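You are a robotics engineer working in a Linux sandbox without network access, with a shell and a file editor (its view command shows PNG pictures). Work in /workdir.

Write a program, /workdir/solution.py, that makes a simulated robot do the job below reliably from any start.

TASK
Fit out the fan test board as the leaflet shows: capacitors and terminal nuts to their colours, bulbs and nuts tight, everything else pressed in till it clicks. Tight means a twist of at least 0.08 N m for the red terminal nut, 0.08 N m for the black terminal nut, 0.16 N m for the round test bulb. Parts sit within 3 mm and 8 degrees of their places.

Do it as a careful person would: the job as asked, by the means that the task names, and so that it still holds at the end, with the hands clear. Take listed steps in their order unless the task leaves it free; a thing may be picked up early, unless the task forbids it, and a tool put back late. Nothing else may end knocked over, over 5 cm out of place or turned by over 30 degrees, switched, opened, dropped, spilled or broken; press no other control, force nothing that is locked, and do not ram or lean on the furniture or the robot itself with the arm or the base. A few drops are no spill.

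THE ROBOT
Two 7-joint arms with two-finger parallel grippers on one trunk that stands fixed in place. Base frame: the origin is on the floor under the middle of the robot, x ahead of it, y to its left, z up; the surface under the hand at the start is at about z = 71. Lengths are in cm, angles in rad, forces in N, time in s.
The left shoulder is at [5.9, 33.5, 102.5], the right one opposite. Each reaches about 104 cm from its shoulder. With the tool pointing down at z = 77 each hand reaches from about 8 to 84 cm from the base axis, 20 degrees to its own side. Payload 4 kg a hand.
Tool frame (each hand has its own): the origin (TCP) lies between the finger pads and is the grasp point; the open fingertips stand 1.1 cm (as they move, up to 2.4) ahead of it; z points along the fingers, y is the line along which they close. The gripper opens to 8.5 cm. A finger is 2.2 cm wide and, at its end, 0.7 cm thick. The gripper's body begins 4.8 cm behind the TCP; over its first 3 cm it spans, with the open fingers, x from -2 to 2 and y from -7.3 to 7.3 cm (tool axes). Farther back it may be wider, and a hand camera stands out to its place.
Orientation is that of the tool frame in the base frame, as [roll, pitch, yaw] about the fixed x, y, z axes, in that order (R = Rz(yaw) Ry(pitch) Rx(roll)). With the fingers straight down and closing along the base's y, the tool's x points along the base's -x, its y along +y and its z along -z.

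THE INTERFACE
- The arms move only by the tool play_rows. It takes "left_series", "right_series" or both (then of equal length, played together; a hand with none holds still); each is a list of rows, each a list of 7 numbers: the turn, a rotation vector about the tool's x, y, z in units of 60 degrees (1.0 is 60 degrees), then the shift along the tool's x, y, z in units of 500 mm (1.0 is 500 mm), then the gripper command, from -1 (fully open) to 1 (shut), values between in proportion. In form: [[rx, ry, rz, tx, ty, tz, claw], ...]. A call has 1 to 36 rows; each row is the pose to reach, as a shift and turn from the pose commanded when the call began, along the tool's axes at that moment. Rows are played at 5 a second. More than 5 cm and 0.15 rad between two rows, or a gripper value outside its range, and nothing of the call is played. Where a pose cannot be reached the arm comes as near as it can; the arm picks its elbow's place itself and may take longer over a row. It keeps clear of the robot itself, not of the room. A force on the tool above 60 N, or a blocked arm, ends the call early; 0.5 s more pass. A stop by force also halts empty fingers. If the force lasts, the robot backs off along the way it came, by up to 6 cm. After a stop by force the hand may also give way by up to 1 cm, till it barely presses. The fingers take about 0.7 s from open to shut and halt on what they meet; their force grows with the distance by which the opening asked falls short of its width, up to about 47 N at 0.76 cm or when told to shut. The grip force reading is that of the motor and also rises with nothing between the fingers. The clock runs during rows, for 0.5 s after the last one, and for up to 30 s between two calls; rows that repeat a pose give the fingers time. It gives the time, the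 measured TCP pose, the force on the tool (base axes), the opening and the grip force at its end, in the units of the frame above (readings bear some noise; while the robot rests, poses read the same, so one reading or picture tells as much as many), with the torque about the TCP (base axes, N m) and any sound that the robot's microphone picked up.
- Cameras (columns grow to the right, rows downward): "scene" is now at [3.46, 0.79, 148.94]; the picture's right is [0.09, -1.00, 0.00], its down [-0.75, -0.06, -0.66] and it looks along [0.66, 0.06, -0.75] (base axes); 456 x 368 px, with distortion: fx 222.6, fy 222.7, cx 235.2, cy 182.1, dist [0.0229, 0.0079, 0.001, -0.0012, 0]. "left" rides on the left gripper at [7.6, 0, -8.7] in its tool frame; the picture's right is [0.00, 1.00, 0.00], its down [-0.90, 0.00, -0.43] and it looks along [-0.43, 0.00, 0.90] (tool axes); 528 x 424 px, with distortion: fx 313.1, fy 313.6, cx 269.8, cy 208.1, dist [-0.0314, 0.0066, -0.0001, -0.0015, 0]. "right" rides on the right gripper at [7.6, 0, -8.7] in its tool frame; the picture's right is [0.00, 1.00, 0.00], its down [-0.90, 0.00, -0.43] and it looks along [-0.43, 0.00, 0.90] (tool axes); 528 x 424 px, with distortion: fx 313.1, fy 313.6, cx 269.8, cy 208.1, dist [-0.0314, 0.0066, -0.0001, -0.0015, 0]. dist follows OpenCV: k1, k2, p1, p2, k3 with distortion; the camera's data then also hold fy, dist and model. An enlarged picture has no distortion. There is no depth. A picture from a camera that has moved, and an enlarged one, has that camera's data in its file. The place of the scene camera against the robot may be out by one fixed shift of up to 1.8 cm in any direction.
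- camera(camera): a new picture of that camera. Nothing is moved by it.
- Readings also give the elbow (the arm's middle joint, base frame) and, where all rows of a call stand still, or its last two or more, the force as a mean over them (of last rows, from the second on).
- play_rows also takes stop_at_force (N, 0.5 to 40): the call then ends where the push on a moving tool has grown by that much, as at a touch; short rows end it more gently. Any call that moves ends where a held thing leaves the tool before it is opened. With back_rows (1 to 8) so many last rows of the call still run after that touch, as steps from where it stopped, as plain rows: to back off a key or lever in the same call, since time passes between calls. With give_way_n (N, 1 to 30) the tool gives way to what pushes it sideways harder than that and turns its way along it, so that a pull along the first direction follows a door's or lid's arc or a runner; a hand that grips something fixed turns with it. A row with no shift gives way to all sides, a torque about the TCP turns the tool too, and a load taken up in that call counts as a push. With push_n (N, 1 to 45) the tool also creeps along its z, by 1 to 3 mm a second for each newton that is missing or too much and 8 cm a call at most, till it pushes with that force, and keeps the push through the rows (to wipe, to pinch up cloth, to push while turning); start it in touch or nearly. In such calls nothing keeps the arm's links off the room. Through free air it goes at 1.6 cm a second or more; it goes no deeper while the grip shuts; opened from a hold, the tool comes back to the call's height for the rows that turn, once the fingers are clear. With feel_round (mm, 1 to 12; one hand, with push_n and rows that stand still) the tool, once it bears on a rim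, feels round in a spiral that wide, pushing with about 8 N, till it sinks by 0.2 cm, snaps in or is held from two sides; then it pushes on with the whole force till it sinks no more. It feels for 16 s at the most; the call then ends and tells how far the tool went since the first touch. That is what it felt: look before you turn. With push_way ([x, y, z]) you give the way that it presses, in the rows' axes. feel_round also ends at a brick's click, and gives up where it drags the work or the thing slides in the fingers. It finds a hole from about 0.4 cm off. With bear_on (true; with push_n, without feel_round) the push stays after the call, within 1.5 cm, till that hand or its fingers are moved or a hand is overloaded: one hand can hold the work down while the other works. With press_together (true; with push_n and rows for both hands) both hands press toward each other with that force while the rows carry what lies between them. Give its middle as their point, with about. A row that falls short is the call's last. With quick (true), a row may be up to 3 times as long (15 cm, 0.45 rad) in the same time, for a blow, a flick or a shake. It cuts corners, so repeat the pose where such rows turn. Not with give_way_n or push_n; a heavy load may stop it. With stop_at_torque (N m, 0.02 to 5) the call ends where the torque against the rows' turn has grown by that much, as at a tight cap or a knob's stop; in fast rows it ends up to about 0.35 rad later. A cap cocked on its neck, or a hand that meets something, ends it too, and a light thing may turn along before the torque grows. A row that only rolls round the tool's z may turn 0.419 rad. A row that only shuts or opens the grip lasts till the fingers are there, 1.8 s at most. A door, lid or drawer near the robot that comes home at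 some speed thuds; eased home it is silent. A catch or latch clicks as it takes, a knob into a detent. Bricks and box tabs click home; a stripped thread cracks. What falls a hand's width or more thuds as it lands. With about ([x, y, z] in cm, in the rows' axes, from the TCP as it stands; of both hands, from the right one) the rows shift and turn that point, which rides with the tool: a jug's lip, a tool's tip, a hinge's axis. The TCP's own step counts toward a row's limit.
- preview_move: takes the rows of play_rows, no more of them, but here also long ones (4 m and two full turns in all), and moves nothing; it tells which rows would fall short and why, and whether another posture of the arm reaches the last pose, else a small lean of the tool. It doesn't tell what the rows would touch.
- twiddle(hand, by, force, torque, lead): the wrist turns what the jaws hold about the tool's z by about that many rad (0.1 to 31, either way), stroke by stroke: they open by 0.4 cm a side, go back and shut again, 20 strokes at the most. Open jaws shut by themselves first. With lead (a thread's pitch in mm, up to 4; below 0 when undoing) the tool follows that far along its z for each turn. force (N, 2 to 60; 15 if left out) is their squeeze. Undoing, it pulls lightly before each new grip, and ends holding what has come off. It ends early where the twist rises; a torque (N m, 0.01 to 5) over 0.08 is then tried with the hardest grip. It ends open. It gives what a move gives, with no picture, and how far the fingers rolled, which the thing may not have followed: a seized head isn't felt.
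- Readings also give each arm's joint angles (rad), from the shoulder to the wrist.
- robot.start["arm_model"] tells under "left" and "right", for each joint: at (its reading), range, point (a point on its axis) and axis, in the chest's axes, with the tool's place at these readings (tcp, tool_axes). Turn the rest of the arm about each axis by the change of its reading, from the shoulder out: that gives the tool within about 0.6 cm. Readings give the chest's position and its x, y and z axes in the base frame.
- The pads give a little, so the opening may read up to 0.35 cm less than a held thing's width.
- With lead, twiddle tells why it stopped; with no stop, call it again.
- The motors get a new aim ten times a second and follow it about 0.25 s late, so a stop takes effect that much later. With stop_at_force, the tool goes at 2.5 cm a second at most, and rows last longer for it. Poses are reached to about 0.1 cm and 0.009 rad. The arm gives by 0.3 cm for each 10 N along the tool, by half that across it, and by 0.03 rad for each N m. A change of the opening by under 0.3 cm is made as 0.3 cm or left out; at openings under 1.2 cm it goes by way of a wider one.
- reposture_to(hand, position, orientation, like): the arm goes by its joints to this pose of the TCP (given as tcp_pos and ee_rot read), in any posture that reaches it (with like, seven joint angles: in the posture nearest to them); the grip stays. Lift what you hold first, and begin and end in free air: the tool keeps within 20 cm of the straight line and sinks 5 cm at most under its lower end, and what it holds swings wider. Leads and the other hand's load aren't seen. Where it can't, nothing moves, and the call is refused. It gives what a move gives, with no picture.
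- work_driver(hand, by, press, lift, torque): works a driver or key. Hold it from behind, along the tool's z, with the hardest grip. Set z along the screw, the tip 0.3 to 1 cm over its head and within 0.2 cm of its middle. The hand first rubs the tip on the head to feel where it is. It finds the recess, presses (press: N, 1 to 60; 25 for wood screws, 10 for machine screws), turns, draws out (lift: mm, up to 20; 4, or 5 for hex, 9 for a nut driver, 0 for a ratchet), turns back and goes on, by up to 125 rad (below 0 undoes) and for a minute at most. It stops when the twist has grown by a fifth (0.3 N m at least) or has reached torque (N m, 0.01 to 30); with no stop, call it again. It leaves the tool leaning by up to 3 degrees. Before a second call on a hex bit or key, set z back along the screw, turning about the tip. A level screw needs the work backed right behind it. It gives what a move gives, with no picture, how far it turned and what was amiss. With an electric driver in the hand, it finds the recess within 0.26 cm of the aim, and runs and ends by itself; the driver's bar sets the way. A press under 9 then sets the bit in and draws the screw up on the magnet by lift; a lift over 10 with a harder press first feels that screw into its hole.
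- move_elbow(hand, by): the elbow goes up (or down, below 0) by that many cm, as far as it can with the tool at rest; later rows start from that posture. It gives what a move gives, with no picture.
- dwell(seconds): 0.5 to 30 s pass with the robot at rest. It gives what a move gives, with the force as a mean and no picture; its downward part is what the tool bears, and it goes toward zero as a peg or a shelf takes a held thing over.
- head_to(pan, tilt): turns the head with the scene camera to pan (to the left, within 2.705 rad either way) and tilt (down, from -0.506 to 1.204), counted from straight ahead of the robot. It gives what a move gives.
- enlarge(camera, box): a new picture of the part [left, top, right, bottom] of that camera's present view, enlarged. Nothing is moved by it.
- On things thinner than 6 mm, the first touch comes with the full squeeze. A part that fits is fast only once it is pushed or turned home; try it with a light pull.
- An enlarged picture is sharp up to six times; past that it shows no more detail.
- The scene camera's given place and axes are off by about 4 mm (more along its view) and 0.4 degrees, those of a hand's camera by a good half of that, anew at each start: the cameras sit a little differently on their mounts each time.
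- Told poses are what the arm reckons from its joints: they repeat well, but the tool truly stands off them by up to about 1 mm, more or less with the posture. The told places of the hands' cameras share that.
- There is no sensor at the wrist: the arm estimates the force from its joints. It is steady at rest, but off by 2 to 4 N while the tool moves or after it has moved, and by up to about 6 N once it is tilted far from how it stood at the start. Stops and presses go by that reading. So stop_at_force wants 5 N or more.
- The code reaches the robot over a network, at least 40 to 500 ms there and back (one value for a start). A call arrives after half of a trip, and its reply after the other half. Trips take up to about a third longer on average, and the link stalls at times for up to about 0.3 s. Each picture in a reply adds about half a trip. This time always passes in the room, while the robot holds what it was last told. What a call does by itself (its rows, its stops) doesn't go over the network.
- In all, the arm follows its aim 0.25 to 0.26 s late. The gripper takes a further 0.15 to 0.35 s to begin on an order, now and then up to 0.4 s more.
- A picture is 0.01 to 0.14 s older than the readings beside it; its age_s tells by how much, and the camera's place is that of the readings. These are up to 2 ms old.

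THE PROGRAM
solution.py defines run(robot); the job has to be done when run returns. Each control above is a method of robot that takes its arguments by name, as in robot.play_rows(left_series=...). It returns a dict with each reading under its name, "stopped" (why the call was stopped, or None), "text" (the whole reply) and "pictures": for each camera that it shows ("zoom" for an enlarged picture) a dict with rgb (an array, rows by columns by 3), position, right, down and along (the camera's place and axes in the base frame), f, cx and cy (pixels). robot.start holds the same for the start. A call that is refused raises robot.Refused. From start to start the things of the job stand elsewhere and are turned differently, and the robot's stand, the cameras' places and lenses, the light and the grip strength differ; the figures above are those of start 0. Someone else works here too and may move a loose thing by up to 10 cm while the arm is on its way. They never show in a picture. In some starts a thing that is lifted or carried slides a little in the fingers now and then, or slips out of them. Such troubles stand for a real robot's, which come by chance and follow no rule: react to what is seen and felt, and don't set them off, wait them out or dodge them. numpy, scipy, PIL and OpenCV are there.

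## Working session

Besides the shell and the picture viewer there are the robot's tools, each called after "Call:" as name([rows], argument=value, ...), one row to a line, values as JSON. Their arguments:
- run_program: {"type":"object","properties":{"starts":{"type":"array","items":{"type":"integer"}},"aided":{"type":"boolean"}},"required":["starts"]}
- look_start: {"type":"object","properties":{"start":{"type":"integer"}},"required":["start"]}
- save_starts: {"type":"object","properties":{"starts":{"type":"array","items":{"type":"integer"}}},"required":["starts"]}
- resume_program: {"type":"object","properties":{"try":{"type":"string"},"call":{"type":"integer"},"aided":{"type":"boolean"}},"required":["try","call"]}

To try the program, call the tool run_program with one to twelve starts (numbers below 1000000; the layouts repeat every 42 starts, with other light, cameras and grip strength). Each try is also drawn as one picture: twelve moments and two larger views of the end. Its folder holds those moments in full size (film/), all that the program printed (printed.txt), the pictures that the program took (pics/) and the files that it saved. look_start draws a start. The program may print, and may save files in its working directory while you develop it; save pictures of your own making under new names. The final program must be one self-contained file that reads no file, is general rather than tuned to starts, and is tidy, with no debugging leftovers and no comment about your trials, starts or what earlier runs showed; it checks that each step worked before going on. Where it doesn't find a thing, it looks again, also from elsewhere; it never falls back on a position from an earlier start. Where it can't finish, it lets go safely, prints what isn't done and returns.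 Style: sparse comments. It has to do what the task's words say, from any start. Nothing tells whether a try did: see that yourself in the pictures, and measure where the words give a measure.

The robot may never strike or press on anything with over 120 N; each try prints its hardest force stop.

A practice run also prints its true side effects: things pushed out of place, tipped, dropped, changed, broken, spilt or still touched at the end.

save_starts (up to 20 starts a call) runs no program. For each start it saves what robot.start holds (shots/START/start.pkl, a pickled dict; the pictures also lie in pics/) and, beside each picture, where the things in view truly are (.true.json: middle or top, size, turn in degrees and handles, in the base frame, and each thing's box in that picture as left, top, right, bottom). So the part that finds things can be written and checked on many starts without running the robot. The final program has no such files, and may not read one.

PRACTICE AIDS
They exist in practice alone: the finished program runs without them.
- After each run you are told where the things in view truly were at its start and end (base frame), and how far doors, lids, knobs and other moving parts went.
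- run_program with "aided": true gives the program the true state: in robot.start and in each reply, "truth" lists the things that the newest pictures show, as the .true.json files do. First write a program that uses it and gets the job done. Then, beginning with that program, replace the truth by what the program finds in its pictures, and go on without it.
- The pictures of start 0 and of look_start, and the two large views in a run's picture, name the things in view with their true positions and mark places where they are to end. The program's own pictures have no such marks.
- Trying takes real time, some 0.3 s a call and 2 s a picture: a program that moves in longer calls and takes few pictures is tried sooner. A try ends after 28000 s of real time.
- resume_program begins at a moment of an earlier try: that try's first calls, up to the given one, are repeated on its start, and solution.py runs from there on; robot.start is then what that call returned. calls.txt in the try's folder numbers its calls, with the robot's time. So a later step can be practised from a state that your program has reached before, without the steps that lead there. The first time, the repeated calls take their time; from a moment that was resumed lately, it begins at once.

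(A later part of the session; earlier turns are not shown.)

```bash
cd /workdir && ls dev runs | head -80 && wc -l dev/*.py && cat dev/g_job.py
```

```text
dev:
a_geom.py
b_models.py
c_vision.py
d_arm.py
ds.py
e_bench.py
f_plan.py
g_job.py
lg.sh
lib.py
measure.py
mini.py
mk.py
mk.sh
mont.py
off.py
ortho.py
z_debug.py
zm.py

runs:
002_start1
003_start0
004_start0
005_start0
006_start0
007_start0
008_start0
009_start0
010_start0
011_start0
011_start42
012_start0
012_start42
013_start0
013_start1
013_start2
013_start3
013_start4
013_start5
013_start6
013_start7
013_start8
013_start9
014_start10
014_start11
014_start12
014_start13
014_start14
014_start15
014_start16
014_start17
014_start18
014_start19
015_start0
015_start11
015_start14
015_start19
015_start2
015_start8
015_start9
016_start14
017_start14
017_start9
018_start0
018_start1
018_start14
018_start15
018_start16
018_start17
018_start3
018_start5
018_start7
018_start9
019_start1
019_start7
020_start0
020_start10
020_start11
   279 dev/a_geom.py
   173 dev/b_models.py
   361 dev/c_vision.py
   273 dev/d_arm.py
     7 dev/ds.py
   276 dev/e_bench.py
   536 dev/f_plan.py
   688 dev/g_job.py
    38 dev/lib.py
    84 dev/measure.py
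    47 dev/mini.py
    15 dev/mk.py
    14 dev/mont.py
    18 dev/off.py
    13 dev/ortho.py
    68 dev/z_debug.py
    10 dev/zm.py
  2900 total


# ---------------------------------------------------------------- the job

# Per side, from the bench's middle: where the camera stands, what it looks at, and how the hand is turned.
SURVEY = {"right": [((-20, -30, 32), (-9, -30), 0), ((-4, -42, 32), (-7, -32), 0), ((3, -40, 32), (11, -32), 0),
                    ((-8, -32, 32), (11, -30), 0), ((1, -20, 32), (10, -28), 0), ((1, -26, 32), (-7, -28), 0),
                    ((-12, -12, 32), (-11, -18), 0), ((-8, -8, 32), (0, 0), 70), ((-3, -2, 19), (-1, -6), 85),
                    ((-8, -2, 32), (0, 0), -70), ((-3, -8, 19), (-1, -4), -85)],
          "left": [((-20, 30, 32), (-9, 30), 0), ((-4, 42, 32), (-7, 32), 0), ((-4, 38, 32), (6, 32), 0),
                   ((2, 22, 32), (5, 30), 0), ((1, 26, 32), (-7, 28), 0), ((-10, 24, 32), (4, 30), 0),
                   ((-12, 12, 32), (-11, 18), 0), ((-8, 8, 32), (0, 0), -70), ((-3, -2, 19), (-1, 2), -85),
                   ((-8, 2, 32), (0, 0), 70), ((-3, 4, 19), (-1, 0), 85)]}
STOCK = {"right": list(KINDS)[:8], "left": list(KINDS)[8:]}
ON_TABLE = belief((1, 1, 0.02), (0.001, 0.001, 0.1))
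TROUBLE = (Setback, ArithmeticError, LookupError, ValueError)


def squeeze(kind, width):
    """The opening to ask for: shut, but gentle on glass."""
    return width - 0.6 if kind.name == "bulb" and width > 4 else 0.0


def on_table(T):
    """The board's pose, level and standing on the table."""
    return pose(frame(EZ, T[:3, 1]), (*T[:2, 3], TABLE_HEIGHT + BOARD_HEIGHT))


def swivel(T, axis, by):
    """Poses that turn the tool clockwise about an upright axis."""
    n = int(abs(by) / 0.12) + 1
    return [pose(about(EZ, -by * k / n), axis) @ moved(T, -axis) for k in range(1, n + 1)]


class Fitter:
    def __init__(self, robot):
        self.robot, self.jobs, self.readings = robot, jobs(), dict(robot.start, clicked=False)
        self.arms = [Arm(robot, side, self.readings) for side in ("left", "right")]
        self.bench = Bench(self.jobs)

    @property
    def clicked(self):
        return self.readings["clicked"]

    def other(self, arm):
        return self.arms[self.arms[0] is arm]

    def go(self, arm, goal, relief, opening=None, needed=True):
        """Takes an arm to the goal, with the other one out of its way unless that holds a part."""
        if not self.other(arm).part:
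            self.other(arm).park(relief)
        if opening is not None:
            arm.rise(relief)
            arm.opening = opening
        if not arm.travel(goal, relief) and needed:
            raise Setback(f"the {arm.side} arm does not reach its goal")

    def view_from(self, arm, eye, target, relief, roll=0):
        self.go(arm, arm.viewpoint(eye, target, relief, roll), relief, needed=False)
        return arm.view()

    # ------------------------------------------------------------ finding things

    def find_board(self):
        """Finds the board and the right mat roughly with the head's camera."""
        picture, (pan, tilt) = self.robot.start["pictures"]["scene"], self.robot.start["head pan, tilt"]
        found = []
        for aside in (0, 0.3, -0.3, 0.6, -0.6):
            view = View(picture, balance=white_balance(picture["rgb"]))
            found.append((*locate(BOARD, "plate", on_table(shift(62, 0)), [view], 24, 180), view))
            note('board', found[-1][0], found[-1][1][:3, 3], RATIO)  #D
            if found[-1][0] > 0.2:
                break
            for arm in self.arms:
                arm.move(moved(arm.T, arm.rest[:3, 3] - arm.T[:3, 3]))
            self.robot.head_to(pan=pan + aside, tilt=tilt)
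            picture = self.robot.camera(camera="scene")["pictures"]["scene"]
        score, board, view = max(found, key=first_of)
        if score < 0.1:
            raise Setback("the board is not to be found")
        self.bench.board = on_table(board)
        beside = shift(*on_table(board)[:3, 3] + MAT_PLACES["right"])
        self.bench.take_bearings(locate(MATS["right"], "mat", beside, [view], 12, 12, [(BOARD, board)])[1])
        note('origin', self.bench.origin[:3, 3], RATIO)  #D

    def calibrate(self, arm, views):
        """Fits the board together with the error of the camera's mount, and takes the plate as a grey card."""
        before = views[0].T
        board = locate(BOARD, "plate", self.bench.board, [views[k] for k in (6, 7, 9)], 4, 6)[1]
        for spans in ((0.8, 0.6, 0.45, 0.3), (0.3, 0.2, 0.15, 0.1)):
            board = fit(BOARD, on_table(board), views, spans, ON_TABLE, every=2, mount=belief(0.3, 0.004))
        arm.mount = arm.mount @ inv(before) @ views[0].T
        plate = apply(board, BOARD.skin[BOARD.skin[:, 6] == COLOURS.index("plate"), :3])
        light = np.log(np.vstack([v.colours(plate[v.clear(plate, [])]) for v in views]) + 1)
        arm.balance = np.exp((-0.045, 0, 0.043) - np.median(light - light.mean(1, keepdims=True), 0))
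        for view in views:
            view.rgb *= np.float32(arm.balance)
        self.bench.board = on_table(board)
        note('calib', arm.side, (inv(before) @ views[0].T)[:3, 3], rotvec((inv(before) @ views[0].T)[:3, :3]) / DEG, board[:3, 3], eul(board), judge(BOARD, board, views))  #D

    def survey(self, arm):
        bench, relief = self.bench, Relief(self.bench)
        views = [self.view_from(arm, apply(bench.origin, np.array(eye)),
                                apply(bench.origin, np.array([*target, -BOARD_HEIGHT])), relief, roll)
                 for eye, target, roll in SURVEY[arm.side]]
        self.calibrate(arm, views)
        beside = moved(bench.origin, MAT_PLACES[arm.side])
        bench.mats[arm.side] = locate(MATS[arm.side], "mat", beside, views[:6], 7, 180, [(BOARD, bench.board)])[1]
        bench.take_bearings(bench.mats["right"])
        note('mat', bench.mats[arm.side][:3, 3], RATIO, 'origin', bench.origin[:3, 3])  #D
        bench.sort_out(views, bench.origin[:3, 3] + (0, 24 * arm.link.side, 0), 26, STOCK[arm.side], False)
        note('found', *[f'{p.kind.name[:5]}{p.centre.round(1)}{p.score:.2f}' if p.T is not None else p.kind.name + ' MISSING' for p in bench.parts if p.kind.name in STOCK[arm.side]])  #D
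        snap('survey', views[:7], bench.things())  #D

    def take_stock(self):
        if restore(self): return  #D
        self.find_board()
        for arm in reversed(self.arms):
            self.survey(arm)

    def inspect(self, spot, radius):
        """Looks at a patch of the bench from four sides and brings what is known of it up to date."""
        bench, relief = self.bench, Relief(self.bench)
        spot = np.array([*spot[:2], bench.table])
        arm = self.arms[int(spot[1] < 0)]
        arm.rise(relief)
        arm.opening = 8.5
        views = [self.view_from(arm, spot + (x, y, 22 + radius), spot, relief)
                 for x, y in ((-13, 0), (-3, -10), (4, 0), (-3, 10))]
        others = bench.things()[1:]
        board = fit(BOARD, on_table(bench.board), views, (0.8, 0.6, 0.45, 0.3, 0.2, 0.15), ON_TABLE, others, 2)
        if judge(BOARD, board, views, others) > max(0.2, judge(BOARD, bench.board, views, others)) + 0.05:
            note('  board moved', (board - bench.board)[:3, 3], eul(board))  #D
            bench.board = on_table(board)
        bench.check_mats(views, spot)
        bench.sort_out(views, spot, radius, KINDS, True)
        note('inspect', spot, 'missing', [p.kind.name for p in bench.parts if p.T is None and p.bay is None])  #D
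        snap('inspect', views, bench.things())  #D

    def seek(self, part):
        """Looks for a missing part all over the bench, first where it is likeliest."""
        near = part.last_seen
        if near is None:
            near = apply(self.bench.origin, np.array([0, 28 if part.kind.name in STOCK["left"] else -28, 0]))
        spots = [apply(self.bench.origin, np.array([x, y, 0])) for x in (-11, 7) for y in (-38, -19, 0, 19, 38)]
        for spot in sorted(spots, key=lambda s: np.linalg.norm(s - near)):
            self.inspect(spot, 13)
            if any(p.kind is part.kind for p in self.bench.loose()):
                return
        self.bench.false_finds.clear()
        raise Missing(f"no {part.kind.name} is to be found")

    def check_grasp(self, arm):
        """Measures how the part sits in the fingers; tells whether that is much as it was taken to be."""
        part, kind, others, believed = arm.part, arm.part.kind, self.bench.things(), arm.load
        view = arm.view(apply(believed, kind.shape.middle), kind.shape.reach + 0.7)
        doubt, expected = arm.doubt, [believed] + [arm.T @ inv(arm.planned.G)] * (arm.doubt == "failed")
        if doubt != "new":
            expected[0] = view.T @ inv(arm.sight[0].T) @ arm.sight[1]
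            if has_slid(kind.shape, *arm.sight, view):
                doubt = "knocked" if doubt else "slid"
            if doubt and kind.name == "bulb" and arm.width < 3.6:
                doubt = "swung"
        found = fit_held(kind, expected, arm.T, arm.width, view, others, doubt)
        T = right_way_round(part, found, view, others)
        note('  in hand', judge(kind.shape, T, [view], others, kind.colour), arm.doubt, doubt, np.round(GATE, 2) if arm.doubt != 'new' else '', np.round(RATIO, 1), (apply(T, kind.shape.middle) - apply(believed, kind.shape.middle)) @ arm.T[:3, :3], (rotvec(T[:3, :3] @ believed[:3, :3].T) @ arm.T[:3, :3] / DEG).round(1), 'SLID' * int(doubt != arm.doubt or np.any(np.greater(kind.differ(believed, T), (0.17, 0.06)))))  #D
        snap('hand', [view], [(kind.shape, T)], others)  #D
        arm.grasp, arm.doubt = Grasps(inv(T) @ arm.T, arm.grasp.width, arm.grasp.flaw), None
        if doubt not in (None, "touched") or T is not found:
            arm.sight = view, T
        if T is not found:
            arm.planned = arm.grasp
        return np.all(np.less(kind.differ(believed, T), (0.3, 0.1)))

    def check_board(self, arm, job, radius):
        """Measures where the board is, around the job's place and as this camera sees it."""
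        bench = self.bench
        held = [(arm.part.shape, arm.load)] if arm.part else []
        view = arm.view(apply(bench.board @ job.seat, job.depth * EZ), radius, held)
        others = bench.things()[1:]
        score, board, wide = 0.0, bench.board, (0.7, 0.5, 0.35) if radius > 5 else ()
        for turned in (0, -4, 4, -9, 9) if wide else (0,):
            T = on_table(bench.board @ job.seat @ pose(about(EZ, turned * DEG)) @ inv(job.seat))
            T = close_fit(BOARD, T, view, others, belief((1, 1, 0.04), (0.002, 0.002, 0.02)), wide)
            score, board = max((score, board), (judge(BOARD, T, [view], others) - 0.08 * bool(turned), T), key=first_of)
            if score > 0.4:
                break
        note('  board', score, (board @ job.seat - bench.board @ job.seat)[:3, 3], eul(board)[2])  #D
        snap('board', [view], [(BOARD, board), *held], others)  #D
        if score > 0.15:
            bench.board = board
        elif wide:
            self.find_board_again(arm)

    def find_board_again(self, arm):
        bench, relief, before = self.bench, Relief(self.bench), self.bench.board
        views = [self.view_from(arm, before[:3, 3] + (-8, y, 36), before[:3, 3], relief) for y in (-6, 6)]
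        score, board = locate(BOARD, "plate", on_table(before), views, 13, 30, bench.things()[1:])
        note('  board again', score, board[:3, 3], eul(board))  #D
        if score > 0.15:
            bench.board = on_table(board)
        raise Setback("the board was not where it had been")

    # ------------------------------------------------------------ moving parts

    def shut(self, arm, part, grasp):
        """Closes the fingers on a part; tells whether they found its width."""
        arm.grip(squeeze(part.kind, grasp.width))
        if not -0.4 < arm.width - grasp.width < 0.3:
            note('  BAD WIDTH', arm.width, grasp.width)  #D
            arm.grip(max(arm.width, grasp.width) + 0.6)
            part.bad_holds.append(grasp)
            return False
        arm.part, arm.grasp, arm.planned, arm.doubt, part.held = part, grasp, grasp, "new", True
        return True

    def let_go(self, arm, slack=0.4):
        arm.part = None
        arm.grip(arm.width + 2 * slack)

    def draw_out(self, arm):
        arm.move(moved(arm.T, 2.2 * straight_up(arm.T)), 0.6)

    def reach_down(self, arm, goal, relief):
        """Brings the open fingers down round a part; tells whether nothing was in their way."""
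        near = moved(goal, 1.8 * straight_up(goal))
        self.go(arm, moved(near, EZ * max(0.8, relief.lift(near, arm.cloud(), 0.7))), relief)
        return arm.creep(near) and arm.creep(goal, 0.3)

    def pick(self, part, step):
        """Takes a part, unless a close look shows it so far off that the step has to be planned anew."""
        arm, kind, relief, others = step.arm, part.kind, Relief(self.bench), self.bench.things(part)
        opening, watch = step.grasp.width + 2 * step.slack, step.T @ step.grasp.G @ shift(z=-5.5)
        self.go(arm, moved(watch, EZ * relief.lift(watch, hand_cloud(float(step.grasp.width), 0.5))), relief, opening)
        view = arm.view(part.centre, kind.shape.reach + 2)
        tries = [close_fit(kind.shape, step.T, view, others, belief((0.5, 0.5, 0.07), (0.07, 0.07, 0.3)), wide)
                 for wide in ((), (0.45, 0.35, 0.3))]
        T = right_way_round(part, max(tries, key=lambda U: support(kind.shape, U, view, others)), view, others)
        note('  sees', judge(kind.shape, T, [view], others, kind.colour), np.round(kind.differ(step.T, T), 2))  #D
        snap('pick', [view], [(kind.shape, T)], others)  #D
        score = judge(kind.shape, T, [view], others, kind.colour)
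        if score < max(0.1, DOUBTFUL / (1 + part.setbacks)):
            self.bench.miss(part, score)
            raise Setback(f"the {kind.name} is not where it was")
< truncated lines 344-501 >
... arm.reading('contact_force'))  #D
            arm.press(3)
        if not self.clicked:
            arm.doubt = "touched"
            self.check_grasp(arm)
            if not self.has_entered(arm, job, True):
                raise Setback(f"the {job.kind.name} slid in the fingers")
        job.done = self.clicked
        self.leave_in_place(arm, job)

    def thumb(self, job):
        """Presses on the part's top with shut fingers till it clicks."""
        bench, shape = self.bench, job.kind.shape
        tilts = np.array([0, 15, -15, 30, -30])
        R = about(EY, tilts * DEG) @ FINGERS_DOWN
        edge = np.stack([0.9 * np.sign(-R[:, 2, 0].round(3)), 0 * tilts, fingertip(0) + 0 * tilts], 1)
        tips = Grasps(pose(R, shape.high[2] * EZ - np.einsum("nij,nj->ni", R, edge)), 0 * tilts, 0.02 * np.abs(tilts))
        relief, poses = Relief(bench, job.part), job.seat @ pose(yaws(30 if job.kind.round else 90))
        costs = np.array([hold_costs(arm, relief, bench.board @ poses, tips, 47, 2.0, (0.0,))[0] for arm in self.arms])
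        costs += [[[0.003 * gap(arm.T, bench.board @ job.seat)[0] + 0.1 * gap(arm.T, bench.board @ T @ tips.G[0])[1]]
                   for T in poses] for arm in self.arms]
        if not np.isfinite(costs.min()):
            return
        side, turned, k = np.unravel_index(costs.argmin(), costs.shape)
        arm, home = self.arms[side], poses[turned] @ tips.G[k]
        self.go(arm, bench.board @ shift(z=job.depth + 4) @ home, Relief(bench), 4.0)
        self.check_board(arm, job, 8)
        arm.opening = 0.0
        arm.creep(bench.board @ shift(z=job.proud + 0.7) @ home)
        arm.creep(bench.board @ shift(z=-0.9) @ home, 0.2)
        touch = (inv(bench.board) @ arm.T - home)[2, 3]
        note('  thumb touches', touch, 'expected', job.proud)  #D
        for force in (35, 45):
            if not self.clicked and -0.6 < touch < job.depth - job.entry + 0.25:
                arm.press(force)
                note('  THUMB', job.kind.name, arm.side, tilts[k], force, (inv(bench.board) @ arm.T - home)[:3, 3], self.clicked, arm.reading('contact_force'))  #D
        if touch > -0.6:
            arm.press(3)
        job.done, job.proud = self.clicked, float(np.clip((inv(bench.board) @ arm.T - home)[2, 3], 0, job.depth))
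        arm.move(bench.board @ shift(z=job.depth + 4) @ home, 1.5)
        if touch <= -0.6 and not job.done:
            self.give_up_place(job, "is not in its place")

    def catch_thread(self, arm, job, relief):
        """Turns the held part under light pressure, so that a light pull no longer lifts it."""
        axis, globe = (self.bench.board @ job.seat)[:3, 3], job.kind.shape.globe
        for _ in range(2):
            if globe:  # the socket holds the foot, so the bulb stands straight once its globe is over the middle
                arm.push(5, line_to(arm.T, moved(arm.T, (axis - apply(arm.load, globe[1])) * (1, 1, 0)), 0.1))
            start, pivot = arm.T, axis if globe else arm.load[:3, 3]
            ahead = np.array(swivel(start, pivot, np.clip(arm.roll_left, 0.05, 2.2)))
            free = np.isfinite(relief.crowding(ahead, hand_cloud(float(arm.grasp.width), 0.35)))
            free[:4] = True
            arm.push(7, [start, *ahead[:np.argmin([*(free & arm.link.is_steady(ahead)), False])]])
            arm.press(3)
            note('  THREAD', gap(start, arm.T)[1], 'height', self.height(arm, job), (axis - apply(arm.load, job.kind.shape.middle))[:2])  #D
            if not self.has_entered(arm, job) or arm.is_held_down():
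                break
            arm.play(swivel(arm.T, pivot, -gap(start, arm.T)[1]))
            arm.creep(moved(start, -0.5 * EZ), 0.12)
        if not self.has_entered(arm, job):
            raise Setback(f"the thread of the {job.kind.name} does not catch")
        self.leave_in_place(arm, job)

    def screw(self, job):
        """Turns a threaded part down, stroke by stroke, till the twist shows that it is tight."""
        bench, relief, is_nut = self.bench, Relief(self.bench, job.part), job.kind.family == "nut"
        plans = [(*strokes(arm, relief, bench.board @ job.seat, TURNING[job.kind.family]), arm) for arm in self.arms]
        _, grasp, first, last, arm = min(plans, key=lambda plan: plan[0] + 0.003 * gap(plan[4].T, bench.board)[0])
        if grasp is None:
            raise Setback(f"no hand can turn the {job.kind.name}")
        note('  turn', arm.side, first, last, _, round(angle(grasp.G[:3, 2], -EZ) / DEG))  #D

        def hold(by=0.0):
            height = max(0.0, job.proud - job.turned / (2 * np.pi) * job.pitch)
            return bench.board @ job.seat @ pose(about(EZ, first - by), height * EZ) @ grasp.G

        def sweep(start, end):
            angles = np.linspace(start, end, int(abs(end - start) / (0.38 if is_nut else 0.12)) + 2)[1:]
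            if is_nut:
                return [arm.T @ pose(about(EZ, a - start)) for a in angles]
            return [moved(hold(a), -EZ * max(0, a - start) / (2 * np.pi) * job.pitch) for a in angles]

        self.go(arm, moved(hold((first - last) / 2), 5 * EZ), Relief(bench), grasp.width + 0.7)
        arm.play(swivel(arm.T, (bench.board @ job.seat)[:3, 3], (last - first) / 2))  # winds the wrist the right way
        self.check_board(arm, job, 8)
        if not self.reach_down(arm, hold(), Relief(bench)):
            return self.draw_out(arm)
        stops, limit = 0, job.turned + 1.6 * job.run
        while job.turned < limit:
            before = arm.T
            if is_nut and job.turned > job.run + 2:
                reply = arm.call("twiddle", hand=arm.side, by=min(first - last, 2.0), lead=10 * job.pitch, torque=0.16)
                job.done, by = "torque asked" in str(reply["stopped"]), reply.get("fingers rolled", 0)
                arm.opening = grasp.width + 0.7
            else:
                arm.grip(grasp.width - (0.4 if is_nut else 0.6))
                if abs(arm.width - grasp.width) > 0.36:
                    arm.grip(grasp.width + 0.7)
                    break
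                before, rows = arm.T, sweep(0, np.clip(arm.roll_left, 0.3, first - last))
                why = arm.play(rows) if is_nut else arm.play(rows, stop_at_torque=0.35)
                by = (0.4 - rotvec(arm.T[:3, :3] @ before[:3, :3].T)[2]) % (2 * np.pi) - 0.4
                stops = stops + 1 if why and by < 0.6 else 0
                job.done = not is_nut and by < 0.25 and stops >= (2 if job.turned > 0.95 * job.run else 4)
                note('  STROKE', by, job.turned, arm.T[2, 3] - hold()[2, 3], arm.width, arm.reading('moment'), arm.reading('contact_force'), arm.reading('grasp_force'))  #D
                is_jammed = np.linalg.norm(arm.reading("contact_force")) > 16
                arm.grip(grasp.width + 0.7)
                if is_jammed and not job.done:
                    break
            job.turned += max(by, 0.3)
            if job.done:
                break
            arm.play(sweep((0.4 - rotvec(arm.T[:3, :3] @ hold()[:3, :3].T)[2]) % (2 * np.pi) - 0.4, 0))
            arm.move(hold())
        note('  SCREWED', job.kind.name, job.turned, job.done)  #D
        arm.move(moved(arm.T, 5 * EZ), 1)

    def tug(self, job):
        """Takes hold of a part that would not go home and pulls lightly: if it is loose, it comes out again."""
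        bench, part = self.bench, job.part
        part.T = bench.board @ job.seat
        planner = Planner(self.arms, bench, part, job)
        arm = min(self.arms, key=lambda arm: planner.seat_costs[arm].min())
        grasp = planner.grasps[planner.seat_costs[arm].argmin()]
        place = shift(z=job.proud) @ inv(bench.board) @ planner.seating(arm, single(grasp))[1][0] @ grasp.G
        self.go(arm, bench.board @ shift(z=5) @ place, Relief(bench), grasp.width + 0.7)
        self.check_board(arm, job, 8)
        if not (self.reach_down(arm, bench.board @ place, Relief(bench)) and self.shut(arm, part, grasp)):
            self.draw_out(arm)
            self.give_up_place(job, "does not stand as it should")
        if arm.is_held_down():
            job.done = not job.pitch and job.proud < 0.2
            self.let_go(arm, 0.35)
            part.held = False
        else:
            job.part = part.bay = None
        self.draw_out(arm)

    # ------------------------------------------------------------ the order of work

    def choose(self, job):
        """The part of the job's kind that is easiest to fit, and how to take it."""
        bench = self.bench
        for part in bench.parts:
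            if part.T is None and part.astray:
                part.astray = False
                self.inspect(part.last_seen, 13)
        if not any(p.kind is job.kind for p in bench.loose()):
            self.seek(next(p for p in bench.parts if p.kind is job.kind and p.bay is None))
        for part in bench.loose():
            if job.takes(part.kind, part.T, bench.board):
                job.receive(part, bench.board)
                raise Setback(f"the {part.kind.name} already stands in its place")
        plans = [(p, Planner(self.arms, bench, p, job).from_rest(p.T)) for p in bench.loose() if p.kind is job.kind]
        return min(plans, key=lambda plan: plan[1].cost + plan[0].setbacks)

    def make_room(self, part, step, job):
        """For a part that is hard to take: what to move to a clearing first, if that is the better way."""
        shifted = Planner(self.arms, self.bench, part, job).to_clearing()
        ways = [(step.cost, part, step), (shifted.cost + 4.5, part, shifted)]
        for near in self.bench.loose():
            if near is not part and np.linalg.norm(near.centre - part.centre) < 8:
                shifted = Planner(self.arms, self.bench, near, job).to_clearing()
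                freed = Planner(self.arms, self.bench, part, job, near).from_rest(part.T)
                ways.append((shifted.cost + freed.cost + 1.5, near, shifted))
        note('  ways', [(round(float(c), 1), p.kind.name) for c, p, _ in ways])  #D
        return min(ways, key=first_of)[1:]

    def fetch(self, job):
        part, step = self.choose(job)
        if step.cost > 6.5:
            part, step = self.make_room(part, step, job)
        if not step.action:
            planner = Planner(self.arms, self.bench, part, job)
            if part.setbacks % 3 != 2 and self.nudge(part, planner):
                return
            planner.relief.relax(min(0.35, 0.1 + 0.05 * part.setbacks))
            step = planner.to_clearing()
            note('  RELAXED', part.setbacks, step.cost)  #D
        if not step.action:
            part.lose()
            raise Setback(f"there is no way to take the {part.kind.name}")
        plan_note(job, step)  #D
        self.pick(part, step)
        if step.action == "shift" and part.held:
            self.put_aside(step.arm)
            part.setbacks += 1

    def bring(self, job):
        """Takes a part of the job's kind to its place, a step at a time."""
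        for _ in range(16):
            arm = next((arm for arm in self.arms if arm.part), None)
            if arm is None:
                self.fetch(job)
                continue
            planner = Planner(self.arms, self.bench, arm.part, job)
            step = planner.from_hand(arm) if arm.part.kind is job.kind else Step()
            plan_note(job, step)  #D
            self.readings["clicked"] = False
            if not step.action:
                arm.part.bad_holds.append(arm.grasp)
                self.put_aside(arm)
            elif step.action == "hand over":
                self.hand_over(arm, step, planner)
            elif step.action == "set down":
                self.set_down(arm, step, planner.relief)
            elif self.insert(arm, job, step, planner.relief):
                return self.catch_thread(arm, job, planner.relief) if job.pitch else self.press_in(arm, job)
        raise Setback(f"the {job.kind.name} does not get to its place")

    def recover(self, job, afresh):
        """Gives up a part that has slipped out and gets the hands clear; afresh also puts a held part down."""
        for arm in self.arms:
            part, arm.part = arm.part, None
            if part:
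                arm.grip(arm.opening)
                part.T = arm.load
                in_place = job.takes(part.kind, part.T, self.bench.board)
                if in_place and (not arm.pinches or self.clicked or arm.is_held_down()):
                    arm.part, job.done = part, self.clicked
                    self.leave_in_place(arm, job)
                elif arm.pinches:
                    arm.part, arm.doubt = part, "failed" if arm.doubt != "new" else "new"
                else:
                    part.lose()
            arm.rise(Relief(self.bench))
        for arm in self.arms:
            if arm.part and afresh:
                part = arm.part
                part.bad_holds.append(arm.grasp)
                self.put_aside(arm)
                if part.T is not None:
                    part.lose()

    def work(self, job):
        checkpoint(self, job)  #D
        self.readings["clicked"] = False
        deadline = self.readings["time"] + 900
        for attempt in range(8):
            try:
                if job.part is None:
                    self.bring(job)
                for step in (self.screw if job.pitch else self.thumb, self.tug):
                    if not job.done:
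                        step(job)
            except Missing as setback:
                return print(setback)
            except TROUBLE:
                note('SETBACK', sys.exc_info()[1] if isinstance(sys.exc_info()[1], Setback) else traceback.format_exc())  #D
                with contextlib.suppress(*TROUBLE):
                    self.recover(job, attempt % 2 == 1)
            if job.done or self.readings["time"] > deadline:
                return

    def stand_back(self):
        """Puts down whatever is held and takes the hands clear."""
        for arm in self.arms:
            with contextlib.suppress(*TROUBLE):
                if arm.part:
                    self.put_aside(arm)
            with contextlib.suppress(*TROUBLE):
                arm.rise(Relief(self.bench))
                arm.opening = arm.opening if arm.part else 8.5
                arm.park(Relief(self.bench))

    def run(self):
        try:
            self.take_stock()
            regulator = next(job for job in self.jobs if job.kind.name == "regulator")
            for job in self.jobs + self.jobs:
                if skip(job): continue  #D
                if not job.done and (job.kind.name != "knob" or regulator.part):
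                    self.work(job)
        except Setback as setback:
            print(setback)
        checkpoint(self, None)  #D
        if self.bench.board is not None:
            self.stand_back()
        for job in self.jobs:
            if not job.done:
                print("Not done:", job)


def run(robot):
    begin(robot)  #D
    Fitter(robot).run()
```

```bash
cd /workdir && sed -n 222,400p dev/g_job.py
```

```text
        arm.move(moved(arm.T, 2.2 * straight_up(arm.T)), 0.6)

    def reach_down(self, arm, goal, relief):
        """Brings the open fingers down round a part; tells whether nothing was in their way."""
        near = moved(goal, 1.8 * straight_up(goal))
        self.go(arm, moved(near, EZ * max(0.8, relief.lift(near, arm.cloud(), 0.7))), relief)
        return arm.creep(near) and arm.creep(goal, 0.3)

    def pick(self, part, step):
        """Takes a part, unless a close look shows it so far off that the step has to be planned anew."""
        arm, kind, relief, others = step.arm, part.kind, Relief(self.bench), self.bench.things(part)
        opening, watch = step.grasp.width + 2 * step.slack, step.T @ step.grasp.G @ shift(z=-5.5)
        self.go(arm, moved(watch, EZ * relief.lift(watch, hand_cloud(float(step.grasp.width), 0.5))), relief, opening)
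        view = arm.view(part.centre, kind.shape.reach + 2)
        tries = [close_fit(kind.shape, step.T, view, others, belief((0.5, 0.5, 0.07), (0.07, 0.07, 0.3)), wide)
                 for wide in ((), (0.45, 0.35, 0.3))]
        T = right_way_round(part, max(tries, key=lambda U: support(kind.shape, U, view, others)), view, others)
        note('  sees', judge(kind.shape, T, [view], others, kind.colour), np.round(kind.differ(step.T, T), 2))  #D
        snap('pick', [view], [(kind.shape, T)], others)  #D
        score = judge(kind.shape, T, [view], others, kind.colour)
        if score < max(0.1, DOUBTFUL / (1 + part.setbacks)):
            self.bench.miss(part, score)
            raise Setback(f"the {kind.name} is not where it was")
        part.T = T
        if np.any(np.greater(kind.differ(step.T, T), np.array([0.35, 0.12]) * (0.3 + 1.4 * step.slack))):
            return
        if not (self.reach_down(arm, T @ step.grasp.G, relief) and self.shut(arm, part, step.grasp)):
            self.draw_out(arm)
            part.bad_holds.append(step.grasp)
            self.bench.miss(part, score)
            raise Setback(f"the fingers missed the {kind.name}")
        arm.grasp = Grasps(step.grasp.G @ shift(*(inv(T @ step.grasp.G) @ arm.T)[:3, 3] * (1, 0, 1)),
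                           step.grasp.width, step.grasp.flaw)
        self.check_grasp(arm)
        self.draw_out(arm)
        arm.rise(Relief(self.bench))

    def aim(self, giver, taker, grasp):
        """Where the taker has to go, by its own view of the part, and the grasp that it gets there."""
        kind, shape, believed = giver.part.kind, giver.part.shape, giver.load
        view = taker.view(apply(believed, shape.middle), shape.reach + 1.5, [giver.blind])
        T = close_fit(shape, believed, view, (), belief((0.15, 0.15, 0.07), 0.015, view.T[:3, :3]), (0.3,))
        note('  taker sees', judge(shape, T, [view], (), kind.colour), (apply(T, shape.middle) - apply(believed, shape.middle)) @ taker.T[:3, :3])  #D
        snap('taker', [view], [(shape, T)])  #D
        if judge(shape, T, [view], (), kind.colour) > 0.25:
            return T @ grasp.G, grasp
        if kind.name != "bulb" or giver.width > 3.6:
            return believed @ grasp.G, grasp
        T = fit_held(kind, [believed], giver.T, giver.width, view, (), "swung")
        note('  SWUNG', judge(shape, T, [view], (), kind.colour), np.round(kind.differ(T, believed), 2))  #D
        goal = moved(believed @ grasp.G, apply(T, shape.globe[1]) - apply(believed, shape.globe[1]))
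        return goal, Grasps(inv(T) @ goal, grasp.width, grasp.flaw)

    def hand_over(self, giver, step, planner):
        taker, part, relief = step.arm, giver.part, planner.relief
        spot = planner.meeting(giver, giver.grasp, taker, step.grasp)
        if spot is None:
            part.bad_holds.append(step.grasp)
            raise Setback("the hands cannot meet")
        self.go(giver, spot @ giver.grasp.G, relief)
        if not self.check_grasp(giver):
            return
        self.go(taker, giver.load @ step.grasp.G @ shift(z=-13), relief, step.grasp.width + 0.9)
        taker.move(giver.load @ step.grasp.G @ shift(z=-5), 2, stop_at_force=10)
        goal, grasp = self.aim(giver, taker, step.grasp)
        if not (taker.creep(goal @ shift(z=-2)) and taker.creep(goal, 0.3) and self.shut(taker, part, grasp)):
            taker.move(goal @ shift(z=-12), 1.5)
            taker.park(relief)
            part.bad_holds.append(step.grasp)
            raise Setback(f"the {taker.side} hand missed the {part.kind.name}")
        self.let_go(giver)
        giver.move(giver.T @ shift(z=-10), 1.2)
        giver.park(relief)
        self.check_grasp(taker)

    def set_down(self, arm, step, relief):
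        part = arm.part
        self.go(arm, moved(step.T @ arm.grasp.G, 2.5 * EZ), relief)
        self.check_grasp(arm)
        if arm.creep(moved(step.T @ arm.grasp.G, 0.5 * EZ)):
            arm.creep(moved(step.T @ arm.grasp.G, -0.6 * EZ), 0.12, 6)
        part.T, part.held = moved(arm.load, EZ * (step.T - arm.load)[2, 3]), False
        self.let_go(arm, 0.5)
        self.draw_out(arm)

    def put_aside(self, arm):
        """Puts the held part down out of the way: in a proper rest if it can, else just as it hangs."""
        part = arm.part
        planner = Planner(self.arms, self.bench, part, None)
        step = planner.aside(arm, arm.grasp)
        plan_note(None, step)  #D
        if step.action:
            return self.set_down(arm, step, planner.relief)
        goal = pose(FINGERS_DOWN, planner.clearing())
        self.go(arm, moved(goal, EZ * planner.relief.lift(goal, arm.cloud())), planner.relief)
        arm.creep(goal, 0.2, 6)
        part.T, part.held = arm.load, False
        part.lose()
        self.let_go(arm, 0.8)
        self.draw_out(arm)

    def nudge(self, part, planner):
        """Slides a hemmed-in part free; tells whether there was a way to."""
        arm, start, way = planner.nudge()
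        if arm is None:
            return False
        note(' > nudge', arm.side, start[:3, 3], way)  #D
        relief = Relief(self.bench)
        self.go(arm, moved(start, EZ * relief.lift(start, hand_cloud(0, 0.0))), relief, 0.0)
        if arm.creep(start, 0.3):
            arm.creep(moved(start, way), 0.2, 10)
            arm.move(moved(arm.T, -0.4 * unit(way)))
        part.T = moved(part.T, way)
        part.lose()
        return True

    # ------------------------------------------------------------ fitting parts

    def height(self, arm, job):
        """How far the held part's foot is above the rim of its place."""
        return (inv(self.bench.board @ job.seat) @ arm.load)[2, 3] - job.depth

    def has_entered(self, arm, job, pressed=False):
        """Whether the held part stands in its place, neither on the rim nor deeper than it could be."""
        T = inv(self.bench.board @ job.seat) @ arm.load
        return ((-0.3 if pressed else job.catch) < T[2, 3] < job.depth - job.entry
                and np.hypot(*T[:2, 3]) < 0.75 and angle(T[:3, 2], EZ) < 15 * DEG)

    def insert(self, arm, job, step, relief):
        """Starts the held part into its place; tells whether it stayed in the fingers as planned."""
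        bench, seat = self.bench, inv(self.bench.board) @ step.T

        def over(height):
            return bench.board @ shift(z=job.depth + height) @ seat @ arm.grasp.G

        self.go(arm, over(2.5 + relief.lift(over(2.5), arm.cloud(), 0.7)), relief)
        if not self.check_grasp(arm):
            return False
        self.check_board(arm, job, 8)
        for attempt in range(3):
            if not arm.creep(over(0.8)):
                break
            if not self.check_grasp(arm):
                arm.rise(relief)
                return False
            self.check_board(arm, job, 4.5)
            arm.move(over(0.45))
            arm.move(over(0.25))
            note('  aim', (arm.T - over(0.25))[:3, 3], gap(arm.T, over(0.25))[1] / DEG)  #D
            arm.creep(over(-job.depth - 0.2), 0.12)
            note('  TOUCH', job.kind.name, self.height(arm, job), 'of', job.depth, (arm.T - over(0))[:2, 3])  #D
            if self.height(arm, job) > -job.entry and not self.clicked:
                arm.push(10, [arm.T] * 5, feel_round=3 + attempt)
                arm.press(3)
                note('  FELT', self.height(arm, job), (arm.T - over(0))[:2, 3])  #D
                if self.has_entered(arm, job) and not self.clicked:
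                    arm.doubt = "touched"
                    self.check_grasp(arm)
            if self.clicked and not job.pitch or self.has_entered(arm, job):
                return True
            arm.doubt = "failed"
            arm.move(moved(arm.T, EZ * max(0.5, 0.3 - self.height(arm, job))), 0.5)
        raise Setback(f"the {job.kind.name} does not go in")

    def leave_in_place(self, arm, job):
        arm.part.T = arm.load
        job.receive(arm.part, self.bench.board)
        self.let_go(arm, 0.35)
        self.draw_out(arm)

    def give_up_place(self, job, why):
        part, job.part = job.part, None
        part.T = self.bench.board @ job.seat
        part.lose()
        raise Setback(f"the {job.kind.name} {why}")

    def press_in(self, arm, job):
        """Presses the held part home as hard as the grip bears."""
        if not self.clicked:
```

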